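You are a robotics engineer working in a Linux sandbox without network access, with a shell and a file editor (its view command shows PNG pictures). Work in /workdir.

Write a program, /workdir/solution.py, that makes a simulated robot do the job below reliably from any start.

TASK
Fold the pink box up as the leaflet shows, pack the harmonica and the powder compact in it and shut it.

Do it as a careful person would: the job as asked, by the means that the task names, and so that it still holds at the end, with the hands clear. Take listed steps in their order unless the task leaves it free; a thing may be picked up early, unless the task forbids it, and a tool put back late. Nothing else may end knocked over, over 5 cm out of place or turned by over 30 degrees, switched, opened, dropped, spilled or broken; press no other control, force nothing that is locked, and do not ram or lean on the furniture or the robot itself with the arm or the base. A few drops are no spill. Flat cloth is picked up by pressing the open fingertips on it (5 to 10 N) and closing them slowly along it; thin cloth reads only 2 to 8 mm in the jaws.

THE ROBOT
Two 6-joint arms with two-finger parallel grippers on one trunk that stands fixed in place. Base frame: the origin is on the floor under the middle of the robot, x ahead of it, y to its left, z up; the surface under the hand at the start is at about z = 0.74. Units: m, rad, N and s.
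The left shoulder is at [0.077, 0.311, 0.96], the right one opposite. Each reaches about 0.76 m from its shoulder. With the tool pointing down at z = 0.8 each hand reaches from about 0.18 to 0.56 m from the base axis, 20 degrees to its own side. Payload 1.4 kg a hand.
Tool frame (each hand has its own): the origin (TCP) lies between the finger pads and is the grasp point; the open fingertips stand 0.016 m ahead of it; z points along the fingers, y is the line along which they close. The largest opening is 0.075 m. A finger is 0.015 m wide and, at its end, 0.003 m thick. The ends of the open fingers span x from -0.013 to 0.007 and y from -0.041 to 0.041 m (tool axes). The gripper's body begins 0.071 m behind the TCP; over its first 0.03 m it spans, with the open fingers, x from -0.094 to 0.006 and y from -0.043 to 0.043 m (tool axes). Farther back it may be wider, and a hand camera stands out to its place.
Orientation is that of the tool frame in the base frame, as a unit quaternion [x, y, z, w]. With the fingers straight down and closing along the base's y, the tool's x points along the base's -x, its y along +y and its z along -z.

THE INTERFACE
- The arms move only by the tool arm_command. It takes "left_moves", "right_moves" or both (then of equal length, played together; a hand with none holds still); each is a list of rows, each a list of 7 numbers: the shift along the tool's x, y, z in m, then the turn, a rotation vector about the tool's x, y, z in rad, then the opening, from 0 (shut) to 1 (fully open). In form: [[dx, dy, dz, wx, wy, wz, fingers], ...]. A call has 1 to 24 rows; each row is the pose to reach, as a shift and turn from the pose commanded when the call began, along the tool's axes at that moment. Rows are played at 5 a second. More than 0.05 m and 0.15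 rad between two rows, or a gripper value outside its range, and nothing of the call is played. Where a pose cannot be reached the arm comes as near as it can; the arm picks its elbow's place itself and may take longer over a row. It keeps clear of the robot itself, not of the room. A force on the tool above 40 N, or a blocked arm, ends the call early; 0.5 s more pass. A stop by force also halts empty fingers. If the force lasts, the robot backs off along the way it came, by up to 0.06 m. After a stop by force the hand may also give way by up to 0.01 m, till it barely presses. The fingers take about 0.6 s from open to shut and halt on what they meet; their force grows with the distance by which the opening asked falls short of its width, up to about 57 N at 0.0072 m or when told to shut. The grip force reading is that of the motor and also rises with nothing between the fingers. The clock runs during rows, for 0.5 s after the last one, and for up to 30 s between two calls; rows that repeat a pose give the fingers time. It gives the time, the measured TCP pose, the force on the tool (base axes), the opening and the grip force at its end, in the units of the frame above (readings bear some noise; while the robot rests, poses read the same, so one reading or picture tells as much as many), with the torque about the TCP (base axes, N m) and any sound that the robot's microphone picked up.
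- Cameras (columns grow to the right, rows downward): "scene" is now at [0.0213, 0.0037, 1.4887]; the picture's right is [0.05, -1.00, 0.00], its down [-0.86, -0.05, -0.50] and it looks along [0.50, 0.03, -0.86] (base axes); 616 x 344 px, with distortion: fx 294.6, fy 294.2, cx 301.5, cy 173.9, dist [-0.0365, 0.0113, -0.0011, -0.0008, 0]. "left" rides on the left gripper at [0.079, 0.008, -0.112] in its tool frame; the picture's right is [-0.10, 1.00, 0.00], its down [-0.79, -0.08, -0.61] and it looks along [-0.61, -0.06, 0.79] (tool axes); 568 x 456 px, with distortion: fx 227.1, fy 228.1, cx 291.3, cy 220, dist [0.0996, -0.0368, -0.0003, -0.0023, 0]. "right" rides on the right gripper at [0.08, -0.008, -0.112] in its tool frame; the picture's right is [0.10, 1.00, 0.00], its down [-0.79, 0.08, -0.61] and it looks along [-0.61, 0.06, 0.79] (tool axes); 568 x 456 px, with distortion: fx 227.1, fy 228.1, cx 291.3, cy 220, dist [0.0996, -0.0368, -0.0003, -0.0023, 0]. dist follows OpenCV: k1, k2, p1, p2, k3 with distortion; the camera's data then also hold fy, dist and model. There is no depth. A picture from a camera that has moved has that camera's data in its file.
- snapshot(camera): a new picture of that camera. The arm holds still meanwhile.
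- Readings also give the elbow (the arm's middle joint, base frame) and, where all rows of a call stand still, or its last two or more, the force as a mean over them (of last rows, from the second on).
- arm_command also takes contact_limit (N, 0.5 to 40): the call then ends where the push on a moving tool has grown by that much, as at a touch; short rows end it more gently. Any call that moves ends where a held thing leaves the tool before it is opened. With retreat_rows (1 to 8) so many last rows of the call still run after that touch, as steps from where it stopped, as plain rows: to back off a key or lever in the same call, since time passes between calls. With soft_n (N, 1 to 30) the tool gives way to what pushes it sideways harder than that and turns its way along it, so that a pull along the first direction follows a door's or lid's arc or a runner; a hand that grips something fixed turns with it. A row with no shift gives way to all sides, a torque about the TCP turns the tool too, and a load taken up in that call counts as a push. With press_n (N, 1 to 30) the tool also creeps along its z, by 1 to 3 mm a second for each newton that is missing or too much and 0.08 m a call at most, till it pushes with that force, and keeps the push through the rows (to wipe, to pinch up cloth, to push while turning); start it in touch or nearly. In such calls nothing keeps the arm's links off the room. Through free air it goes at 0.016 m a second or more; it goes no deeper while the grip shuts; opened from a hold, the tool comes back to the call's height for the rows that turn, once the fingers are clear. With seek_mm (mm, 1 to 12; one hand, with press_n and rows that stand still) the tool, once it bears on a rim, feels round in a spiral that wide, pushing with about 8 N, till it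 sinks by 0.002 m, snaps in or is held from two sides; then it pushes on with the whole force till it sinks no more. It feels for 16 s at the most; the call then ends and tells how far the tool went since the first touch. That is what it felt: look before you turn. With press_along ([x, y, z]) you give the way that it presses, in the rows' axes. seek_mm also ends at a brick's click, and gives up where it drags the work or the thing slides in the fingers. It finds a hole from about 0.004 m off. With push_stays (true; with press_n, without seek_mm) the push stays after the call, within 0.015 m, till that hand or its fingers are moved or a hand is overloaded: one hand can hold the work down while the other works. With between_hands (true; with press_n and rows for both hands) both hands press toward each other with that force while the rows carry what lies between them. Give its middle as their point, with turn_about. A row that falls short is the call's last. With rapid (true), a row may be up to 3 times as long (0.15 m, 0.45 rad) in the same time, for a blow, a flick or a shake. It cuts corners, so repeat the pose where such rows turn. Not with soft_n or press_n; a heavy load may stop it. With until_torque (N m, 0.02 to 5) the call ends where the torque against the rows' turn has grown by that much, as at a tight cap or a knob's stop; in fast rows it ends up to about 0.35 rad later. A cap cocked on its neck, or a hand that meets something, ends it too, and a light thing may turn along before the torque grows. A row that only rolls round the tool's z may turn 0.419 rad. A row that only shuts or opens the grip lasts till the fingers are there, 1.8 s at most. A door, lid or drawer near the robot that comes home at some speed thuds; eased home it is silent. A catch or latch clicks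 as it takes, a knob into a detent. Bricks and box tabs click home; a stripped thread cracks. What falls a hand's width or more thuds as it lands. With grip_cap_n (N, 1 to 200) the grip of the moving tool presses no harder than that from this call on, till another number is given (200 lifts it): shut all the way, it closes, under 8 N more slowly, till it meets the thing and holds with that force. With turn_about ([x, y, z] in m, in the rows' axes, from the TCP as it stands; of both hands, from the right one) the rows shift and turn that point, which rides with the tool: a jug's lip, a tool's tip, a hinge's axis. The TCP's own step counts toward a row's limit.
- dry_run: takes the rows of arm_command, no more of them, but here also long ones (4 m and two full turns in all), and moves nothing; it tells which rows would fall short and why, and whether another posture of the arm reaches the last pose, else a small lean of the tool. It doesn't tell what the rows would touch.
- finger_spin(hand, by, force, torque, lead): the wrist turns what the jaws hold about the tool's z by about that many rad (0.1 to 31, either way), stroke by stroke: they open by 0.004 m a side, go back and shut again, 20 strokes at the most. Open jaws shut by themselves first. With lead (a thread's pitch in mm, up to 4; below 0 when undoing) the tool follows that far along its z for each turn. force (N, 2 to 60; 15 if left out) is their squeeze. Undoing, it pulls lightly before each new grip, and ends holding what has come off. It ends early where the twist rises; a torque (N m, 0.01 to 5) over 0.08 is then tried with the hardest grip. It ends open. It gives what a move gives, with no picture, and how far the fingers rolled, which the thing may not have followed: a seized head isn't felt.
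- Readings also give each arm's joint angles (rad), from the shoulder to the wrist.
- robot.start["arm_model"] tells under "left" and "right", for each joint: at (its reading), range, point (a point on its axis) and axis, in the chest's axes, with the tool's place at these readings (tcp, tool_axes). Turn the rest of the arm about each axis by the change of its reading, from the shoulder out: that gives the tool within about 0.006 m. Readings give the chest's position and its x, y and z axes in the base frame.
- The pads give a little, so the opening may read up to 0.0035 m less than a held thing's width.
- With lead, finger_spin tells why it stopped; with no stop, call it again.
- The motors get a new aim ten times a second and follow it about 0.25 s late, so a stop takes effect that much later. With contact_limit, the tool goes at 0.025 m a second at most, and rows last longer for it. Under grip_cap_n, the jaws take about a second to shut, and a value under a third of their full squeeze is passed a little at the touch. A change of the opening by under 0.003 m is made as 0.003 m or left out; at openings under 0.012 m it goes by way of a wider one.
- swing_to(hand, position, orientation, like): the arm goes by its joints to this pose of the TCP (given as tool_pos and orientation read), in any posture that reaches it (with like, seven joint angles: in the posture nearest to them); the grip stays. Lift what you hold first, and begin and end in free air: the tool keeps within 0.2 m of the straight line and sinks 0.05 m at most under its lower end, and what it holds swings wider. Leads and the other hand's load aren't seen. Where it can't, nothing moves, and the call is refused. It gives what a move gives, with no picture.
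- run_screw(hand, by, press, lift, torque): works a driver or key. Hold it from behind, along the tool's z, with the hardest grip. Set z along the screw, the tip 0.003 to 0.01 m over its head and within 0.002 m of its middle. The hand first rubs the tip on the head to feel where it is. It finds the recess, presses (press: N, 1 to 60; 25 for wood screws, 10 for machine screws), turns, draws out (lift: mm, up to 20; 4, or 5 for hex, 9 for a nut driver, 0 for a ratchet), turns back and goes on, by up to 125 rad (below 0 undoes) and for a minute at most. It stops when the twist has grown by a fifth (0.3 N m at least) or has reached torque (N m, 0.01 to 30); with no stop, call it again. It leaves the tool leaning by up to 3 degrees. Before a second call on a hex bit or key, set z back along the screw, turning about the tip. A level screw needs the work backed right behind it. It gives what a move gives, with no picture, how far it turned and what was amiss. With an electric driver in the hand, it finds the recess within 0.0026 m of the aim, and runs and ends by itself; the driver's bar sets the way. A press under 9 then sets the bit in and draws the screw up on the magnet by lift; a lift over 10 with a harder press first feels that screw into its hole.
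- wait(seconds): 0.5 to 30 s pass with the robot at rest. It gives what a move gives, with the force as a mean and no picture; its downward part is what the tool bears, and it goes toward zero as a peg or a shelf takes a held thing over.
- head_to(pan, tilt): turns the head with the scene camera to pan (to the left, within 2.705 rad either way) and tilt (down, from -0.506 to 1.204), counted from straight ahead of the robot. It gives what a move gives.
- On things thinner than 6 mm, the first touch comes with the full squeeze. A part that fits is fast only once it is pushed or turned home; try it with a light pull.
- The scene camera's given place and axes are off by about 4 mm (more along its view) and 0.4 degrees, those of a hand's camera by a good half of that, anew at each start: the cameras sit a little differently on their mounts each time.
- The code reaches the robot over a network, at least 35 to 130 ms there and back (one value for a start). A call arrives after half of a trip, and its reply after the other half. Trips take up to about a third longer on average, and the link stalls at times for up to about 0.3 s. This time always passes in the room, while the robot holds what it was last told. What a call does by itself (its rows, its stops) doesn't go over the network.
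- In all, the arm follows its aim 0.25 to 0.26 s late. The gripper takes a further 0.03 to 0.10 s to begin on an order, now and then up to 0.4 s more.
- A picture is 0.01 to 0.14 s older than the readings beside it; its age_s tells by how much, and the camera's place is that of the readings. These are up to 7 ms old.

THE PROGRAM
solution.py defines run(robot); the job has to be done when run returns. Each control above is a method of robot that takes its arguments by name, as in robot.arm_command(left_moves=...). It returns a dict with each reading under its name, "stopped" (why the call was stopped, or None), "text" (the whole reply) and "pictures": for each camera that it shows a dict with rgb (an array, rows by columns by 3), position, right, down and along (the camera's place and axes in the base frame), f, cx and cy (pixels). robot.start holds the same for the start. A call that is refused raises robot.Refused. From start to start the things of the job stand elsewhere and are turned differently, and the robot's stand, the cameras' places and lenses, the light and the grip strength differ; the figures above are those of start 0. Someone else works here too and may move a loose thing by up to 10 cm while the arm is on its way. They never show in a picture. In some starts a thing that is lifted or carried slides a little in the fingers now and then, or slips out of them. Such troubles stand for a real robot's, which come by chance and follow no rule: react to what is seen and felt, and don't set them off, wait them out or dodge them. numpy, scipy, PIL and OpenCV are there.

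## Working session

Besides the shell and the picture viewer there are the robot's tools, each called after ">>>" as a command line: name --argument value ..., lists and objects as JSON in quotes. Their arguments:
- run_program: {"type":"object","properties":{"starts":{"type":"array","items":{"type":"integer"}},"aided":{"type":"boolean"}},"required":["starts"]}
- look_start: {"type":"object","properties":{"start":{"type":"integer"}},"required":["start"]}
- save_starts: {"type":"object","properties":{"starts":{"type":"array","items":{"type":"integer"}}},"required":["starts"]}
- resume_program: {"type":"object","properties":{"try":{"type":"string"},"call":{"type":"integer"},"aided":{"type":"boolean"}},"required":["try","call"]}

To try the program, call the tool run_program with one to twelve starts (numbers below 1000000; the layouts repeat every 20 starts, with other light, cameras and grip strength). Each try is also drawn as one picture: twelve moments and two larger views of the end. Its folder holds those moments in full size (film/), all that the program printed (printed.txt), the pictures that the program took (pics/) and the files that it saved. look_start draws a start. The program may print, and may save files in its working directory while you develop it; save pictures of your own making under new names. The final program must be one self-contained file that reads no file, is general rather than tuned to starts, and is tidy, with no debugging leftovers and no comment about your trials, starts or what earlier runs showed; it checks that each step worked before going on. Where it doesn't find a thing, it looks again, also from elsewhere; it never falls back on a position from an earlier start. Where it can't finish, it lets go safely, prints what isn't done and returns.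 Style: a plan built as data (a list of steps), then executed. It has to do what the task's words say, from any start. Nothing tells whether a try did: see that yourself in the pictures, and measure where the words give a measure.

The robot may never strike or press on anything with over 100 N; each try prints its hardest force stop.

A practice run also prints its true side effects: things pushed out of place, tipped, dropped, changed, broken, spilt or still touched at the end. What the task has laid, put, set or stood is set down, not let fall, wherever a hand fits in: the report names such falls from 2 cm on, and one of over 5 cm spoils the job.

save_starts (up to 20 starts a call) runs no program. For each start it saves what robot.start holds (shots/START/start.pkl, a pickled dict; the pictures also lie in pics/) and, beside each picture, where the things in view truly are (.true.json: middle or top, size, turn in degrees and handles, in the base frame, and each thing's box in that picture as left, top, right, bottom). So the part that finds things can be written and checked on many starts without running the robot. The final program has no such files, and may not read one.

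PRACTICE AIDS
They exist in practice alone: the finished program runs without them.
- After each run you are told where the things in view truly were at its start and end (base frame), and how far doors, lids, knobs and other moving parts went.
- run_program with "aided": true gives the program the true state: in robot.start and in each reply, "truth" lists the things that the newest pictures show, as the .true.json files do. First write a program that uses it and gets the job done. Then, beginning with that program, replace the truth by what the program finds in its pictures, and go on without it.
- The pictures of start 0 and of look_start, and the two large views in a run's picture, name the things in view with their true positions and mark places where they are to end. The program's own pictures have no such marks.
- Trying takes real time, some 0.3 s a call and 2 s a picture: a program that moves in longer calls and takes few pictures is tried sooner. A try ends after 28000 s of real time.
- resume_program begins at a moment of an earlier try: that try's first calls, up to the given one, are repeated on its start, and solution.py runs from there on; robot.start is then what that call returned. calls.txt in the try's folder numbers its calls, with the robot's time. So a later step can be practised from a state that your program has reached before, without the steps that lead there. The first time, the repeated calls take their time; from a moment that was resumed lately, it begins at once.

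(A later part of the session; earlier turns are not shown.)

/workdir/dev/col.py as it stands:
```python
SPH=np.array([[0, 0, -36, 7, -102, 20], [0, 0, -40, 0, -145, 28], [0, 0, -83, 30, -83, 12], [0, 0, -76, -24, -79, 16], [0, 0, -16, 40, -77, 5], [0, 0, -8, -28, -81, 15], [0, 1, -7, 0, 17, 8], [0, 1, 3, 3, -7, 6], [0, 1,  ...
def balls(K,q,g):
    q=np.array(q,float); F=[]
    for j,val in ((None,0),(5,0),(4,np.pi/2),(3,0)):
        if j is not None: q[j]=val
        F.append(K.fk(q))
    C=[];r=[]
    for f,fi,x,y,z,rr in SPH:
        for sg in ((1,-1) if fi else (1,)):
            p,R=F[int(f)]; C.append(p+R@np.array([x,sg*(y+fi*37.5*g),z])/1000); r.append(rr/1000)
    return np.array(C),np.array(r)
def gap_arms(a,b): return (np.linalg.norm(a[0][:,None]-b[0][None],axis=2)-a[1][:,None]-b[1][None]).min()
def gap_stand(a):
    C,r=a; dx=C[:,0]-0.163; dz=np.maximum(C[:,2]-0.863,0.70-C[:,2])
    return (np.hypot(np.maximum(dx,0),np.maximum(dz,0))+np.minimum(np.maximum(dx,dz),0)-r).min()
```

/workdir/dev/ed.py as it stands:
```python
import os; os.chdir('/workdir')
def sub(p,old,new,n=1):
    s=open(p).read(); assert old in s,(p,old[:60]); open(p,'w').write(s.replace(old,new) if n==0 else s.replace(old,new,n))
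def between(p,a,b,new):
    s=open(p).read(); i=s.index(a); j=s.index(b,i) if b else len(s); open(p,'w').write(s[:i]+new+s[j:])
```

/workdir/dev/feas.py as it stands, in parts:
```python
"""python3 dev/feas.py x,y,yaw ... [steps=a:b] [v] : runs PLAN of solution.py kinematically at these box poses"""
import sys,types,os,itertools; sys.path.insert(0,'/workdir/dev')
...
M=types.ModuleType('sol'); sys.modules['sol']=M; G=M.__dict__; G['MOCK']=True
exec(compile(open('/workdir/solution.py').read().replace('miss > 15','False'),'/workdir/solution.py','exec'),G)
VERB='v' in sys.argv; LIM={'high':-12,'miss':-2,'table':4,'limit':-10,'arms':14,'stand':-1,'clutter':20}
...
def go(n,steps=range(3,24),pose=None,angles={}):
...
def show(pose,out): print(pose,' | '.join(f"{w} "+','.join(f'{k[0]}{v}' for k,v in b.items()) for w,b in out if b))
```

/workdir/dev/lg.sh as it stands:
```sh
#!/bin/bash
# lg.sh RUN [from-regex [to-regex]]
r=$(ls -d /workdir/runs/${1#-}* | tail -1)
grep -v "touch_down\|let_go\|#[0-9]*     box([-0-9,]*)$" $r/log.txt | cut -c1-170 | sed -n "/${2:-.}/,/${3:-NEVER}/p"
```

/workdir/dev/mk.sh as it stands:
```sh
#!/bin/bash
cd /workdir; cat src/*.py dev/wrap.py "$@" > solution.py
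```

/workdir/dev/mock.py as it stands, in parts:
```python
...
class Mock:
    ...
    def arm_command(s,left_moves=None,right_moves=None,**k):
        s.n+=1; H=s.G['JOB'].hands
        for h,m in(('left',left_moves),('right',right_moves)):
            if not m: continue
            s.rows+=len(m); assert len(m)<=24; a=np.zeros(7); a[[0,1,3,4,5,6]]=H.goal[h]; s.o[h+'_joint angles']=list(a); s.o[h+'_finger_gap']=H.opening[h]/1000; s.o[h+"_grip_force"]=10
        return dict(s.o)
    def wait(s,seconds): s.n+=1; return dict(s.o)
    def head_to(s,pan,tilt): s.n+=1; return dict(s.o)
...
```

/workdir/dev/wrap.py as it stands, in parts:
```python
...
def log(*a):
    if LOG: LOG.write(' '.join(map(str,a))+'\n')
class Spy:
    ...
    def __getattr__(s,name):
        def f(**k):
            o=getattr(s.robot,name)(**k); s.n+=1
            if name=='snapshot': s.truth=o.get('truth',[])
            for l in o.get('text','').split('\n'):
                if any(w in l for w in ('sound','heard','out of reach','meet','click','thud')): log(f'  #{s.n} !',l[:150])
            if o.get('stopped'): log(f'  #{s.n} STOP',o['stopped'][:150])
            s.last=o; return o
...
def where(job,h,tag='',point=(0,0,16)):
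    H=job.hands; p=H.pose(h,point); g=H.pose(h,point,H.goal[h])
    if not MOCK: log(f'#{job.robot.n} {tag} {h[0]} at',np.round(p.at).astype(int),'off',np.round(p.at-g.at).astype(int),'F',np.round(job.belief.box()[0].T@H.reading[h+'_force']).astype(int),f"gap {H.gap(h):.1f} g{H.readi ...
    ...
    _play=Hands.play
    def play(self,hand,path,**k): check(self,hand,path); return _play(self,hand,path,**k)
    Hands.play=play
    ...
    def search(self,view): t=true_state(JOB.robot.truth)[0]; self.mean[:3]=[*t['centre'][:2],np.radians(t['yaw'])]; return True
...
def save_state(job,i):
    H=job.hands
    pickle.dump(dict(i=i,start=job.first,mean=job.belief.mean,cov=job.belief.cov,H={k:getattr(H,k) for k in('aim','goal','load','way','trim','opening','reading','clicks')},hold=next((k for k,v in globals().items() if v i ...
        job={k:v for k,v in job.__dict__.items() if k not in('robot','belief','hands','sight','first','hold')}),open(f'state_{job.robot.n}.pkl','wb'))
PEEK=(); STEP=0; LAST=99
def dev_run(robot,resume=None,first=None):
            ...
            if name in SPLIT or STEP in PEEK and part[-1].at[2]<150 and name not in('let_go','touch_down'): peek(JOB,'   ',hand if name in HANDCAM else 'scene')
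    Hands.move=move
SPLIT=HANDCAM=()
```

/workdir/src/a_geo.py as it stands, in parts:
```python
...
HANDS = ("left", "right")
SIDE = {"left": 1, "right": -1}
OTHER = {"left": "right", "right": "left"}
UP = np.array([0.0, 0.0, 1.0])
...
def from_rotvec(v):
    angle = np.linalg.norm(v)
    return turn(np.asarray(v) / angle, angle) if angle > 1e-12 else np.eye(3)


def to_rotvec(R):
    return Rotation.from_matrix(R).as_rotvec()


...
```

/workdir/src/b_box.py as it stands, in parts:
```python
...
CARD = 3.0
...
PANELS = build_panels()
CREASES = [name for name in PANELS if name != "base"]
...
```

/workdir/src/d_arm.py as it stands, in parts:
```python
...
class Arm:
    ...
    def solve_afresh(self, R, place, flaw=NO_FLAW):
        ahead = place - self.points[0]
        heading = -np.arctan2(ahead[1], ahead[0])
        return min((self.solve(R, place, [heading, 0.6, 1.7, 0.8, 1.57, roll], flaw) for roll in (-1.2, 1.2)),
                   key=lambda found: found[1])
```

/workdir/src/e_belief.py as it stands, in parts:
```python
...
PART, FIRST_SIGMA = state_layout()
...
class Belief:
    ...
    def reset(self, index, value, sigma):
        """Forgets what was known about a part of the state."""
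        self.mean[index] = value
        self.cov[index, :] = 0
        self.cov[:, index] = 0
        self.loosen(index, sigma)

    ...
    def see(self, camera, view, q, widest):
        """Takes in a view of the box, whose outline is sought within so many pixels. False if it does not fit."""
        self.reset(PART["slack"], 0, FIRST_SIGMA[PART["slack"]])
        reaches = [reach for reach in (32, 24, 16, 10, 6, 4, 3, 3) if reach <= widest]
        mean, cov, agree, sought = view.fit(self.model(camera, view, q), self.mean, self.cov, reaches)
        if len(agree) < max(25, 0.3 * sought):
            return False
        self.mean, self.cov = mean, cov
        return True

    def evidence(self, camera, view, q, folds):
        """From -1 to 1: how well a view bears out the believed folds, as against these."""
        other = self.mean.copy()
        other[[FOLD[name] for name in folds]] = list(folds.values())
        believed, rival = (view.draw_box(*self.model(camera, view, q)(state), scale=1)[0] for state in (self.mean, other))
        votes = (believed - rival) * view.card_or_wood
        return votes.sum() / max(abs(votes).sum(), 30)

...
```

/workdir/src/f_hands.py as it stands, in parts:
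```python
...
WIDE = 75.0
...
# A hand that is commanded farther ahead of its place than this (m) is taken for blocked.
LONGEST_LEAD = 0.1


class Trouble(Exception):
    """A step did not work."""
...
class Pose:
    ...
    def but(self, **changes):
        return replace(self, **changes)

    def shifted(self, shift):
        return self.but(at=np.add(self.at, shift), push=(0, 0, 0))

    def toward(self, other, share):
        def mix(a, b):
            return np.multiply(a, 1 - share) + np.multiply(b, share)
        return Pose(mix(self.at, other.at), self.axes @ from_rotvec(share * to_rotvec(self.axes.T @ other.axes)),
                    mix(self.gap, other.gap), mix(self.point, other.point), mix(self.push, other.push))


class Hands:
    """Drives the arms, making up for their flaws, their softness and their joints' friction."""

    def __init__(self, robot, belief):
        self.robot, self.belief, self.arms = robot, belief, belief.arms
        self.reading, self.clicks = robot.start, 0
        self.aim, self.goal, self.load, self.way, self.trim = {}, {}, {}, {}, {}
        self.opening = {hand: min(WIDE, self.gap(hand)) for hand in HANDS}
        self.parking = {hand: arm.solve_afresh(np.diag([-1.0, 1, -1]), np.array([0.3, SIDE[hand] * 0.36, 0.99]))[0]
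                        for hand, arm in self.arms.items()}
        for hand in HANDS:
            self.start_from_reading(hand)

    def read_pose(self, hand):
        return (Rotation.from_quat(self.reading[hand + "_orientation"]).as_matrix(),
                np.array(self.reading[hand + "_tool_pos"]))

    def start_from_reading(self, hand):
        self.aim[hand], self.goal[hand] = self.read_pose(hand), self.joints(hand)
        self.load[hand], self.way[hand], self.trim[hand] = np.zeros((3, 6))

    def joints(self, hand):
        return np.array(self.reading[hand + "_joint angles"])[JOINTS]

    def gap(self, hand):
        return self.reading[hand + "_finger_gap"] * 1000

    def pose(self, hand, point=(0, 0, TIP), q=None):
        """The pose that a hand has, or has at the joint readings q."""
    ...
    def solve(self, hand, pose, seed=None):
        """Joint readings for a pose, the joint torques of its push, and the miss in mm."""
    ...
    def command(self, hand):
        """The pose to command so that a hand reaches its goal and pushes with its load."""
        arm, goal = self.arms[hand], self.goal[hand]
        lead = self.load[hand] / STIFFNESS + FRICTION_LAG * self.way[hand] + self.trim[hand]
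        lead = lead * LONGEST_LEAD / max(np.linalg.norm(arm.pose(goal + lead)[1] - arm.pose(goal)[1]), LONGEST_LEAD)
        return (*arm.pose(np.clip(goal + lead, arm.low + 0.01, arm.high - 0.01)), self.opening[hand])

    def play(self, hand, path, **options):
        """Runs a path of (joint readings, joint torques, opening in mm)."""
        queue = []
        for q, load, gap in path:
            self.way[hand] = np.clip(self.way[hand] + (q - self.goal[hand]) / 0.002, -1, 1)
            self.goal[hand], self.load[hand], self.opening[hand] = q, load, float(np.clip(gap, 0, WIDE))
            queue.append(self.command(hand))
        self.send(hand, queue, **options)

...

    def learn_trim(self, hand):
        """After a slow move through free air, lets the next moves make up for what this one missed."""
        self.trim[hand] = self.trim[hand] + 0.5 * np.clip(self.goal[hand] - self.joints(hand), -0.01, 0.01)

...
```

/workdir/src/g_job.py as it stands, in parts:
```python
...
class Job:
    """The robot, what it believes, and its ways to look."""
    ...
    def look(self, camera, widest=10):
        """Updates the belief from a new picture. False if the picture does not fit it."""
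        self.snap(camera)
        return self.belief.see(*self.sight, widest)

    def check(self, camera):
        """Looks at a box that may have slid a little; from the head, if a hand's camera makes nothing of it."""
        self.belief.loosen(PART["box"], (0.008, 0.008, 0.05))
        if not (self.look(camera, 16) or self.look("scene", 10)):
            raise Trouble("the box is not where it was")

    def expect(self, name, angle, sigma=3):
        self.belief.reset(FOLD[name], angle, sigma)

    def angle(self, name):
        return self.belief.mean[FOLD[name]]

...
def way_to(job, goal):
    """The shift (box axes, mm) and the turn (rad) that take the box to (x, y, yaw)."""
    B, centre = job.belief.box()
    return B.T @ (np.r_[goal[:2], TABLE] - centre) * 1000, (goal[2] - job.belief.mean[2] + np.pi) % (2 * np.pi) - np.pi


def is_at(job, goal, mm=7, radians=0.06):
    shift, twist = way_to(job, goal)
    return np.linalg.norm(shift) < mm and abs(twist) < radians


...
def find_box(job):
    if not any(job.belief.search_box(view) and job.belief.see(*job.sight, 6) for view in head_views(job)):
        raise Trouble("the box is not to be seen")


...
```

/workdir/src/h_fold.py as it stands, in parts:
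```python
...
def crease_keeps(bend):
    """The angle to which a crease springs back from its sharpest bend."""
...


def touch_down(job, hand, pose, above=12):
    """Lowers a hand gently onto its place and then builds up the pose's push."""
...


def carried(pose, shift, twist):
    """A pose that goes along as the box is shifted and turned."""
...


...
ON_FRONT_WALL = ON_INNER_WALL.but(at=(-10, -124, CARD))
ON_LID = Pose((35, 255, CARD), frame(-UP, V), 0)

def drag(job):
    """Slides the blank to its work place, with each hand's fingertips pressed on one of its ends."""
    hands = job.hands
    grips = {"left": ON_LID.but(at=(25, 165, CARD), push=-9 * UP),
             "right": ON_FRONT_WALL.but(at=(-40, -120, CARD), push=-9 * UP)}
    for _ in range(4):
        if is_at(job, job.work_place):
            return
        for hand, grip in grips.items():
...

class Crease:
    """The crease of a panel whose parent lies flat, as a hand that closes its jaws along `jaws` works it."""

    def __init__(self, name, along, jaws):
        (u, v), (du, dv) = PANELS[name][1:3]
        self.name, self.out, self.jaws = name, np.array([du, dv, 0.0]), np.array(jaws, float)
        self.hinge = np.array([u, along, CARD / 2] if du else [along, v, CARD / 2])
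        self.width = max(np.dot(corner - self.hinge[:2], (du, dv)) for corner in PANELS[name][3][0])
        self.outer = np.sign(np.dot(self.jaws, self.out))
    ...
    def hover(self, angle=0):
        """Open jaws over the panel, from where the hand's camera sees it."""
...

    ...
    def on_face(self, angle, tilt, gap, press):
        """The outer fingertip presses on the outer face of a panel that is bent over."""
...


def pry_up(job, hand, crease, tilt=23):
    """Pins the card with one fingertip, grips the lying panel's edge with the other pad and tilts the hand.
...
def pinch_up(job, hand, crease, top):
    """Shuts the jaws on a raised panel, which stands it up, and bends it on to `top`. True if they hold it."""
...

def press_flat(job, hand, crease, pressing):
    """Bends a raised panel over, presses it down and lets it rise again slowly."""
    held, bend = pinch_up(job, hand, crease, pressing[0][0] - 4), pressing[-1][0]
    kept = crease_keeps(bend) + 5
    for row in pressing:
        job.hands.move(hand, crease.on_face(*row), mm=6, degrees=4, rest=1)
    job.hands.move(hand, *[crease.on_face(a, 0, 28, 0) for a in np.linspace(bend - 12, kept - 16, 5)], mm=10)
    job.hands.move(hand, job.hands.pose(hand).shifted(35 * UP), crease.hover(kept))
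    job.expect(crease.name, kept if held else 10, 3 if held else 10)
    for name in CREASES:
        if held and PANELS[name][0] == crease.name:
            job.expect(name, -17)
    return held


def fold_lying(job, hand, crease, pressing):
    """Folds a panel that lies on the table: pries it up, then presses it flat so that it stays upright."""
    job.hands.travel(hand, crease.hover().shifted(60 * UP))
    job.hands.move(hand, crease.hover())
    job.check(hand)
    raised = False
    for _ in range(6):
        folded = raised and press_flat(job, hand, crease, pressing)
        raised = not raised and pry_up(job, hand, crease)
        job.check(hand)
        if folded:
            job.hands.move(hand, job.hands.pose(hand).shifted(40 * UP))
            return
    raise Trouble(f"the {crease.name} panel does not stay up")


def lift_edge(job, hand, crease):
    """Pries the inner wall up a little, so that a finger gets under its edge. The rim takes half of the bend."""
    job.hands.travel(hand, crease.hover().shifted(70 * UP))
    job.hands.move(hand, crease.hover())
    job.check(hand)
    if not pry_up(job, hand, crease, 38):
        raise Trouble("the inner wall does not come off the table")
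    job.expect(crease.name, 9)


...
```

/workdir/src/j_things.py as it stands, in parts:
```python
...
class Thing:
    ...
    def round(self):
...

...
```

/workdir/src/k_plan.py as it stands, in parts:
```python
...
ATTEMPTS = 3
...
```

```bash
cd /workdir; cat > /tmp/e.py <<'E'
exec(open('/workdir/dev/ed.py').read())
p='src/f_hands.py'
between(p,"class Hands:","    def joints(self, hand):",'''class Hands:
    """Drives the arms, making up for their flaws, their softness and their joints' friction.

    Rows count from the pose last commanded, the `aim`. After a stop it is known only roughly: the hand is `astray`."""

    def __init__(self, robot, belief):
        self.robot, self.belief, self.arms = robot, belief, belief.arms
        self.reading, self.clicks, self.astray = robot.start, 0, set(HANDS)
        self.aim = {hand: read_pose(self.reading, hand) for hand in HANDS}
        self.goal, self.load, self.way, self.trim = {}, {}, {}, {}
        self.opening = {hand: min(WIDE, self.gap(hand)) for hand in HANDS}
        self.parking = {hand: arm.solve_afresh(np.diag([-1.0, 1, -1]), np.array([0.3, SIDE[hand] * 0.36, 0.99]))[0]
                        for hand, arm in self.arms.items()}
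        for hand in HANDS:
            self.give_up_goal(hand)

    def give_up_goal(self, hand):
        self.goal[hand] = self.joints(hand)
        self.load[hand], self.way[hand], self.trim[hand] = np.zeros((3, 6))

''')
sub(p,'''class Hands:''','''def read_pose(reading, hand):
    return Rotation.from_quat(reading[hand + "_orientation"]).as_matrix(), np.array(reading[hand + "_tool_pos"])


def relative_row(origin, command):
    (R, place), (axes, at, gap) = origin, command
    return [*map(float, R.T @ (at - place)), *map(float, to_rotvec(R.T @ axes)), gap / WIDE]


class Hands:''')
between(p,"    def play(self, hand, path","    def learn_trim",'''    def play(self, paths, **options):
        """Runs, for one hand or both, a path of (joint readings, joint torques, opening in mm)."""
        queue = [{} for _ in max(paths.values(), key=len)]
        for hand, path in paths.items():
            for commands, (q, load, gap) in zip(queue, path + path[-1:] * len(queue)):
                self.way[hand] = np.clip(self.way[hand] + (q - self.goal[hand]) / 0.002, -1, 1)
                self.goal[hand], self.load[hand], self.opening[hand] = q, load, float(np.clip(gap, 0, WIDE))
                commands[hand] = self.command(hand)
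        self.send(queue, **options)

    def next_rows(self, queue):
        """Takes as much from a queue of commands as one call holds, cut into rows that are short enough."""
        last, rows = self.aim, []
        while queue and len(rows) < 24:
            ways = {hand: (to_rotvec(last[hand][0].T @ axes), at - last[hand][1], gap)
                    for hand, (axes, at, gap) in queue[0].items()}
            count = 1 + int(max(max(np.linalg.norm(twist) / 0.143, np.linalg.norm(shift) / 0.047)
                                for twist, shift, _ in ways.values()))
            last = {hand: (last[hand][0] @ from_rotvec(twist / count), last[hand][1] + shift / count, gap)
                    for hand, (twist, shift, gap) in ways.items()}
            rows.append(last)
            if count == 1:
                queue.pop(0)
        return rows

    def send(self, queue, **options):
        """Commands a queue of {hand: (axes, place, opening)}. A stop makes both arms aim at where they are."""
        while queue:
            rows, before = self.next_rows(queue), self.reading
            moving = list(rows[0])
            self.reading = self.robot.arm_command(**options, **{
                hand + "_moves": [relative_row(self.aim[hand], row[hand]) for row in rows] for hand in moving})
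            self.aim.update({hand: rows[-1][hand][:2] for hand in moving})
            self.clicks += "".join(re.findall("heard:.*", self.reading["text"])).count("click")
            stopped = self.reading["stopped"]
            if not stopped and "out of reach" not in self.reading["text"]:
                continue
            halted = HANDS if stopped else moving
            self.astray.update(halted)
            self.aim.update({hand: read_pose(self.reading if hand in moving else before, hand) for hand in halted})
            if not stopped or "left the tool" not in stopped:
                for hand in halted:
                    self.give_up_goal(hand)
                raise Trouble(f"the {moving[0]} arm was stopped: {stopped or 'a pose is out of reach'}")
            for hand in HANDS:
                if hand not in moving and self.load[hand].any():
                    self.send([{hand: self.command(hand)}])
            row = re.search(r"row (\\d+)", stopped)
            queue = rows[min(int(row[1]) if row else 0, len(rows) - 1):] + queue

    def reach(self, hand, pose, seed=None):
        q, load, miss = self.solve(hand, pose, seed)
        if miss > WORST_MISS:
            raise Trouble(f"a pose is out of the {hand} arm's reach")
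        return q, load

    def path(self, hand, poses, mm, degrees):
        """Straight from pose to pose, by at most so many mm and degrees a row."""
        q, load, path = self.goal[hand], self.load[hand], []
        last = self.pose(hand, poses[0].point, q).but(push=poses[0].push)
        for pose in poses:
            count = 1 + int(max(np.linalg.norm(np.subtract(pose.at, last.at)) / mm, abs(pose.gap - last.gap) / 20,
                                np.degrees(np.linalg.norm(to_rotvec(last.axes.T @ pose.axes))) / degrees,
                                abs(self.solve(hand, pose.but(at=last.at, axes=last.axes), q)[1] - load).max() / 2))
            before, first = load, not path
            for share in np.arange(1, count + 1) / count:
                between = last.toward(pose, share)
                q, load = self.reach(hand, between, q)
                load = before + (load - before) * share if first else load
                path.append((q, load, between.gap))
            last = pose
        return path

    def move(self, hand, *poses, mm=25, degrees=7, rest=0, **options):
        """Goes through the poses and rests for so many rows."""
        path = self.path(hand, poses, mm, degrees)
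        self.play({hand: path + path[-1:] * rest}, **options)

    def move_both(self, poses, mm):
        self.play({hand: self.path(hand, [pose], mm[hand], 7) for hand, pose in poses.items()})

    def swing(self, hand, q, gap):
        """Goes by the joints, through free air. There a hand that is astray is told its aim outright."""
        count = 2 + int(abs(q - self.goal[hand]).max() / 0.11)
        self.trim[hand] = self.trim[hand] / 2
        self.play({hand: [(step, np.zeros(6), gap) for step in np.linspace(self.goal[hand], q, count + 1)[1:]]})
        if hand in self.astray:
            self.astray.remove(hand)
            axes, place = self.aim[hand]
            self.reading = self.robot.swing_to(hand=hand, position=place.tolist(), like=self.reading[hand + "_joint angles"],
                                               orientation=Rotation.from_matrix(axes).as_quat().tolist())

    def travel(self, hand, pose):
        self.swing(hand, self.reach(hand, pose)[0], pose.gap)

''')
sub(p,'''LONGEST_LEAD = 0.1
''','''LONGEST_LEAD = 0.1
# How far a hand may fall short of a pose, in mm; a degree counts as 1.7 mm.
WORST_MISS = 30
''')
p='src/h_fold.py'
between(p,"def drag(job):","class Crease:",'''DRAG_GRIPS = {"left": ON_LID.but(at=(25, 165, CARD)), "right": ON_FRONT_WALL.but(at=(-40, -120, CARD))}


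def drag_once(job):
    """Slides the blank with each hand's fingertips pressed on one of its ends, the harder the farther that end goes."""
    hands = job.hands
    for hand, grip in DRAG_GRIPS.items():
        hands.travel(hand, grip.shifted(80 * UP))
    job.check("scene")
    shift, twist = way_to(job, job.work_place)
    ways = {hand: carried(grip, shift, twist).at - grip.at for hand, grip in DRAG_GRIPS.items()}
    lengths = {hand: np.linalg.norm(way) + 1 for hand, way in ways.items()}
    longest, pushes = max(lengths.values()), {}
    for hand, grip in DRAG_GRIPS.items():
        press = 2 + 11 * lengths[hand] / longest
        touch_down(job, hand, grip.but(push=-press * UP))
        pushes[hand] = press * (0.5 * ways[hand] / lengths[hand] - UP)
    count = 1 + int(longest / 24)
    for share in np.minimum(np.arange(1, count + 5) / count, 1):
        goals = {hand: carried(grip, share * shift, share * twist).but(push=pushes[hand]) for hand, grip in DRAG_GRIPS.items()}
        hands.move_both(goals, {hand: length / count / 4.5 for hand, length in lengths.items()})
        lags = {hand: (goal.at - hands.pose(hand).at) * (1, 1, 0) for hand, goal in goals.items()}
        if share == 1 and max(map(np.linalg.norm, lags.values())) < 5:
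            break
        pushes = {hand: pushes[hand] + 0.1 * lags[hand] for hand in HANDS}
    for lift in (0, 60):
        hands.move_both({hand: hands.pose(hand).shifted(lift * UP) for hand in HANDS}, dict.fromkeys(HANDS, 20))
    job.belief.reset(PART["box"], job.work_place, (0.01, 0.01, 0.06))
    if not job.look("scene", 10):
        find_box(job)


def drag(job):
    for _ in range(4):
        if not is_at(job, job.work_place, 10, 0.07):
            drag_once(job)
    if not is_at(job, job.work_place, 18, 0.12):
        raise Trouble("the box does not slide to where it can be worked on")


''')
between(p,"def press_flat(job","def lift_edge(",'''def press_flat(job, hand, crease, pressing):
    """Bends a raised panel over, presses it down and lets it rise again slowly."""
    if not pinch_up(job, hand, crease, pressing[0][0] - 4):
        job.hands.move(hand, job.hands.pose(hand).but(gap=WIDE), crease.hover(90))
        job.expect(crease.name, 10, 10)
        return
    bend = pressing[-1][0]
    kept = crease_keeps(bend) + 5
    job.expect(crease.name, kept)
    for name in CREASES:
        if PANELS[name][0] == crease.name:
            job.expect(name, -17)
    for row in pressing:
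        job.hands.move(hand, crease.on_face(*row), mm=6, degrees=4, rest=1)
    last = crease.on_face(kept - 16, 0, 28, 0)
    job.hands.move(hand, *[crease.on_face(a, 0, 28, 0) for a in np.linspace(bend - 12, kept - 16, 5)], mm=10)
    job.hands.move(hand, last.shifted(35 * UP), crease.hover(kept))


def fold_lying(job, hand, crease, pressing):
    """Folds a panel that lies on the table: pries it up, then presses it flat so that it stays upright."""
    job.hands.travel(hand, crease.hover(100))
    job.hands.move(hand, crease.hover(job.angle(crease.name)))
    job.check(hand)
    raised = False
    for _ in range(7):
        if job.angle(crease.name) > 45 and job.shows(crease.name, 10):
            return
        if raised:
            press_flat(job, hand, crease, pressing)
        raised = not raised and pry_up(job, hand, crease)
        job.check(hand)
    raise Trouble(f"the {crease.name} panel does not stay up")


''')
sub('src/g_job.py','''    def angle(self, name):''','''    def shows(self, name, rival):
        """Whether the last picture bears out the believed fold of a crease, as against a rival angle."""
        return self.belief.evidence(*self.sight, {name: rival}) > -0.2

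    def angle(self, name):''')
sub('src/e_belief.py','max(25, 0.3 * sought)','max(25, 0.38 * sought)')
p='dev/wrap.py'
sub(p,"def play(self,hand,path,**k): check(self,hand,path); return _play(self,hand,path,**k)","def play(self,paths,**k): [check(self,h,p) for h,p in paths.items()]; return _play(self,paths,**k)")
sub(p,"'opening','reading','clicks')","'opening','reading','clicks','astray')")
sub(p,"            o=getattr(s.robot,name)(**k); s.n+=1\n","            if s.n>MAXCALLS: raise RuntimeError('too many calls')\n            o=getattr(s.robot,name)(**k); s.n+=1\n            if name=='swing_to': log(f'  #{s.n} swing_to',k['hand'],np.round((np.array(o[k['hand']+'_tool_pos'])-k['position'])*1000),'was',np.round((np.array(s.was[k['hand']+'_tool_pos'])-k['position'])*1000),o['clock']-s.was['clock'])\n            if name!='snapshot': s.was=o\n")
sub(p,"PEEK=(); STEP=0; LAST=99","PEEK=(); STEP=0; LAST=99; MAXCALLS=640")
sub(p,"    Hands.move=move\n","""    Hands.move=move
    _both=Hands.move_both
    def both(self,poses,mm):
        try: _both(self,poses,mm)
        finally: [where(JOB,h,'both'+str(np.round(p.push).astype(int))) for h,p in poses.items()]
    Hands.move_both=both
""")
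sub('dev/mock.py',"    def wait(s","    def swing_to(s,**k): s.n+=1; return dict(s.o)\n    def wait(s")
sub('dev/feas.py',"'miss > 15'","'miss > WORST_MISS'")
E
python3 /tmp/e.py; dev/mk.sh dev/y1.py; cd dev; export OMP_NUM_THREADS=1; python3 -c "
from feas import *
G['MAXCALLS']=1e9
for n in (3,16): show(n,go(n,range(3,24)))"; ls /workdir/runs/079_start8/state_* /workdir/runs/079_start16/state_* | xargs -n1 basename | tr '\n' ' '
```

```text
3 13 m-5 | 16 m-6 | 18 c15 | 19 a12 | 20 c-9 | 21 c16
16 5 c14,s-7 | 7 c14 | 9 m-12 | 12 c-11 | 13 c0,a8 | 20 c-10 | 21 c6
state_0.pkl state_18.pkl state_32.pkl state_35.pkl state_4.pkl state_0.pkl state_105.pkl state_150.pkl state_179.pkl state_18.pkl state_199.pkl state_216.pkl state_225.pkl state_241.pkl state_250.pkl state_270.pkl state_284.pkl state_296.pkl state_300.pkl state_32.pkl state_337.pkl state_35.pkl state_367.pkl state_394.pkl state_4.pkl state_404.pkl state_424.pkl state_442.pkl state_452.pkl state_469.pkl 
```

```bash
cd /workdir; cat > dev/x1.py <<'E'
LAST=4; ATTEMPTS=1
def run(robot):
    global Job
    _J=Job.__init__
    def init(s,r): _J(s,r)
    dev_run(robot,('079_start16',35))
E
dev/mk.sh dev/x1.py
```

```text
(no output)
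```

>>> resume_program --try "079_start16" --call 35 --aided true

```text
start 16: the program ran to its end; ended at 85 s after 25 calls; force stops 0; side effects: none; picture: runs/080_start16/film.png
truly, at the start (base frame, m): pink box middle [0.419, 0.035, 0.741], turned -14.0 degrees; harmonica middle [0.587, 0.359, 0.749], turned -105.0 degrees; pink box inside top [0.42, 0.037, 0.743], turned -14.0 degrees; powder compact middle [0.61, -0.089, 0.748], turned -106.0 degrees; cedar block middle [0.295, -0.335, 0.779], turned -73.0 degrees; cedar ring middle [0.335, 0.605, 0.79], turned -81.0 degrees; brush middle [0.37, -0.335, 0.784], turned -88.0 degrees; folded orange t-shirt middle [0.336, 0.61, 0.771], turned -89.0 degrees; folded grey shorts middle [0.336, -0.332, 0.763], turned -89.0 degrees; folded red t-shirt middle [0.335, 0.602, 0.75], turned -91.0 degrees; folded black shorts middle [0.323, -0.342, 0.747], turned -91.0 degrees; pink box left lid wing middle [0.375, 0.264, 0.741], turned to 0.0 degrees (shut 90.0, open 0.0); pink box lid flap middle [0.494, 0.329, 0.741], turned to 0.0 degrees (shut 90.0, open 0.0); green t-shirt middle [0.57, -0.301, 0.776], its own corners (two of the hem, then the upper outer ends) [[0.491, -0.305, 0.745], [0.563, -0.297, 0.745], [0.619, -0.399, 0.745], [0.515, -0.224, 0.745]], the middle of its top edge [0.654, -0.324, 0.749], 21% lying open; white tray middle [0.567, -0.31, 0.765], turned -90.0 degrees; blue shorts middle [0.571, 0.58, 0.775], its own corners (two of the hem, then the upper outer ends) [[0.522, 0.596, 0.745], [0.564, 0.48, 0.745], [0.605, 0.529, 0.745], [0.602, 0.573, 0.745]], the middle of its top edge [0.665, 0.609, 0.749], 26% lying open
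truly, at the end (base frame, m): pink box middle [0.38, 0.072, 0.742], turned 7.0 degrees; harmonica middle [0.587, 0.359, 0.749], turned -105.0 degrees; pink box inside top [0.38, 0.074, 0.743], turned 7.0 degrees; powder compact middle [0.61, -0.089, 0.748], turned -106.0 degrees; cedar block middle [0.295, -0.335, 0.779], turned -73.0 degrees; brush middle [0.37, -0.335, 0.784], turned -88.0 degrees; folded grey shorts middle [0.336, -0.332, 0.763], turned -89.0 degrees; folded black shorts middle [0.323, -0.342, 0.747], turned -91.0 degrees; pink box lid flap middle [0.345, 0.373, 0.742], turned to 0.4 degrees (shut 90.0, open 0.0); pink box left lid wing middle [0.257, 0.269, 0.742], turned to 0.7 degrees (shut 90.0, open 0.0); pink box lid middle [0.356, 0.278, 0.741], turned to 0.0 degrees (shut 90.0, open 0.0); pink box right lid wing middle [0.454, 0.293, 0.742], turned to 0.3 degrees (shut 90.0, open 0.0); pink box back wall middle [0.368, 0.177, 0.742], turned to -0.0 degrees (shut 90.0, open 0.0); pink box left back ear middle [0.258, 0.161, 0.742], turned to 0.0 degrees (shut 90.0, open 0.0); cedar ring middle [0.335, 0.605, 0.79], turned -81.0 degrees; folded orange t-shirt middle [0.336, 0.61, 0.771], turned -89.0 degrees
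truly, parts that move: pink box left lid wing turns from 90 (shut) to 0 (open) degrees: 0 at the start, 0 to 0.7 on the way, 0.7 at the end; pink box lid flap turns from 90 (shut) to 0 (open) degrees: 0 at the start, 0 to 0.4 on the way, 0.4 at the end; pink box inner wall turns from 90 (shut) to 0 (open) degrees: -0 at the start, -0 to -0 on the way, 0 at the end; pink box wall top turns from 90 (shut) to 0 (open) degrees: -0 at the start, -0 to 0.2 on the way, 0.2 at the end; pink box left back ear turns from 90 (shut) to 0 (open) degrees: 0 at the start, 0 to 0 on the way, 0 at the end; pink box lid turns from 90 (shut) to 0 (open) degrees: 0 at the start, 0 to 0.1 on the way, 0 at the end; pink box back wall turns from 90 (shut) to 0 (open) degrees: -0 at the start, -0 to -0 on the way, -0 at the end; pink box left side turns from 90 (shut) to 0 (open) degrees: -0 at the start, -0 to 0.1 on the way, 0.1 at the end
#53 reached the end 53
```

```bash
cd /workdir; dev/lg.sh - 
```

```text
== 4 slide the blank into reach @35 t=48.6
  #37 swing_to left [ 0. -0.  4.] was [0. 0. 5.] 0.7999999999999972
  #39 swing_to right [ 2. -0.  5.] was [2. 0. 6.] 0.8000000000000043
#40 s(433, 455) box(419,35,-14) err[-5.7 -2.3 -0.1]
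#45 both[ -6   1 -13] l at [ -5 173   2] off [-10   2  -1] F [ 7 -3 12] gap 0.0 g36
#45 both[ 0  2 -4] r at [ -44 -117    4] off [-4  1  1] F [-3 -2  5] gap 0.0 g44
#46 both[ -5   1 -13] l at [-22 178   2] off [-8  1 -1] F [ 8 -1 12] gap 0.0 g36
#46 both[ 0  2 -4] r at [ -44 -114    4] off [-3  1  1] F [-4 -3  4] gap 0.0 g44
#47 both[ -5   1 -13] l at [-34 181   2] off [ 0  1 -1] F [ 7 -1 11] gap 0.0 g35
#47 both[ 1  2 -4] r at [ -43 -111    3] off [-2  1  0] F [-3 -4  6] gap 0.0 g44
#48 both[ -5   1 -13] l at [-54 185   2] off [ 0  1 -1] F [ 7 -1 11] gap 0.0 g36
#48 both[ 1  2 -4] r at [ -42 -106    4] off [-1  1  1] F [-2 -4  5] gap 0.0 g44
#49 both[ -5   1 -13] l at [-72 188   2] off [ 1  1 -1] F [ 6 -1 12] gap 0.0 g36
#49 both[ 1  1 -4] r at [ -41 -103    4] off [1 1 1] F [-4 -4  5] gap 0.0 g44
#50 both[ -5   1 -13] l at [-94 190   2] off [-1  1 -1] F [ 6  0 11] gap 0.0 g36
#50 both[ 1  1 -4] r at [-40 -98   4] off [2 0 1] F [-3 -3  6] gap 0.0 g44
#51 both[0 0 0] l at [-91 190   4] off [2 0 2] F [-1  0  2] gap 0.0 g36
#51 both[0 0 0] r at [-39 -98   5] off [1 0 1] F [-1  0  1] gap 0.0 g44
#52 both[0 0 0] l at [-91 190  63] off [ 0  0 -1] F [ 2  0 -2] gap 0.0 g36
#52 both[0 0 0] r at [-38 -99  64] off [ 1 -1 -1] F [ 0  0 -2] gap 0.0 g43
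#53 s(483, 504) box(380,72,7) err[-5.9 -1.7 -0. ]
== end @53 t=76.0
PRINT reached the end 53
#60 final box(380,72,7)
```

```bash
cd /workdir; python3 - <<'E'
exec(open('/workdir/dev/ed.py').read())
sub('src/h_fold.py','job.expect(crease.name, 9)','job.expect(crease.name, 20, 5)')
sub('dev/wrap.py',"o['clock']-s.was['clock'])","'other F',s.was[OTHER[k['hand']]+'_force'][2],o[OTHER[k['hand']]+'_force'][2])")
E
cat > dev/y1.py <<'E'
ATTEMPTS=2; MAXCALLS=600
def run(robot): dev_run(robot)
E
dev/mk.sh dev/y1.py
```

```text
(no output)
```

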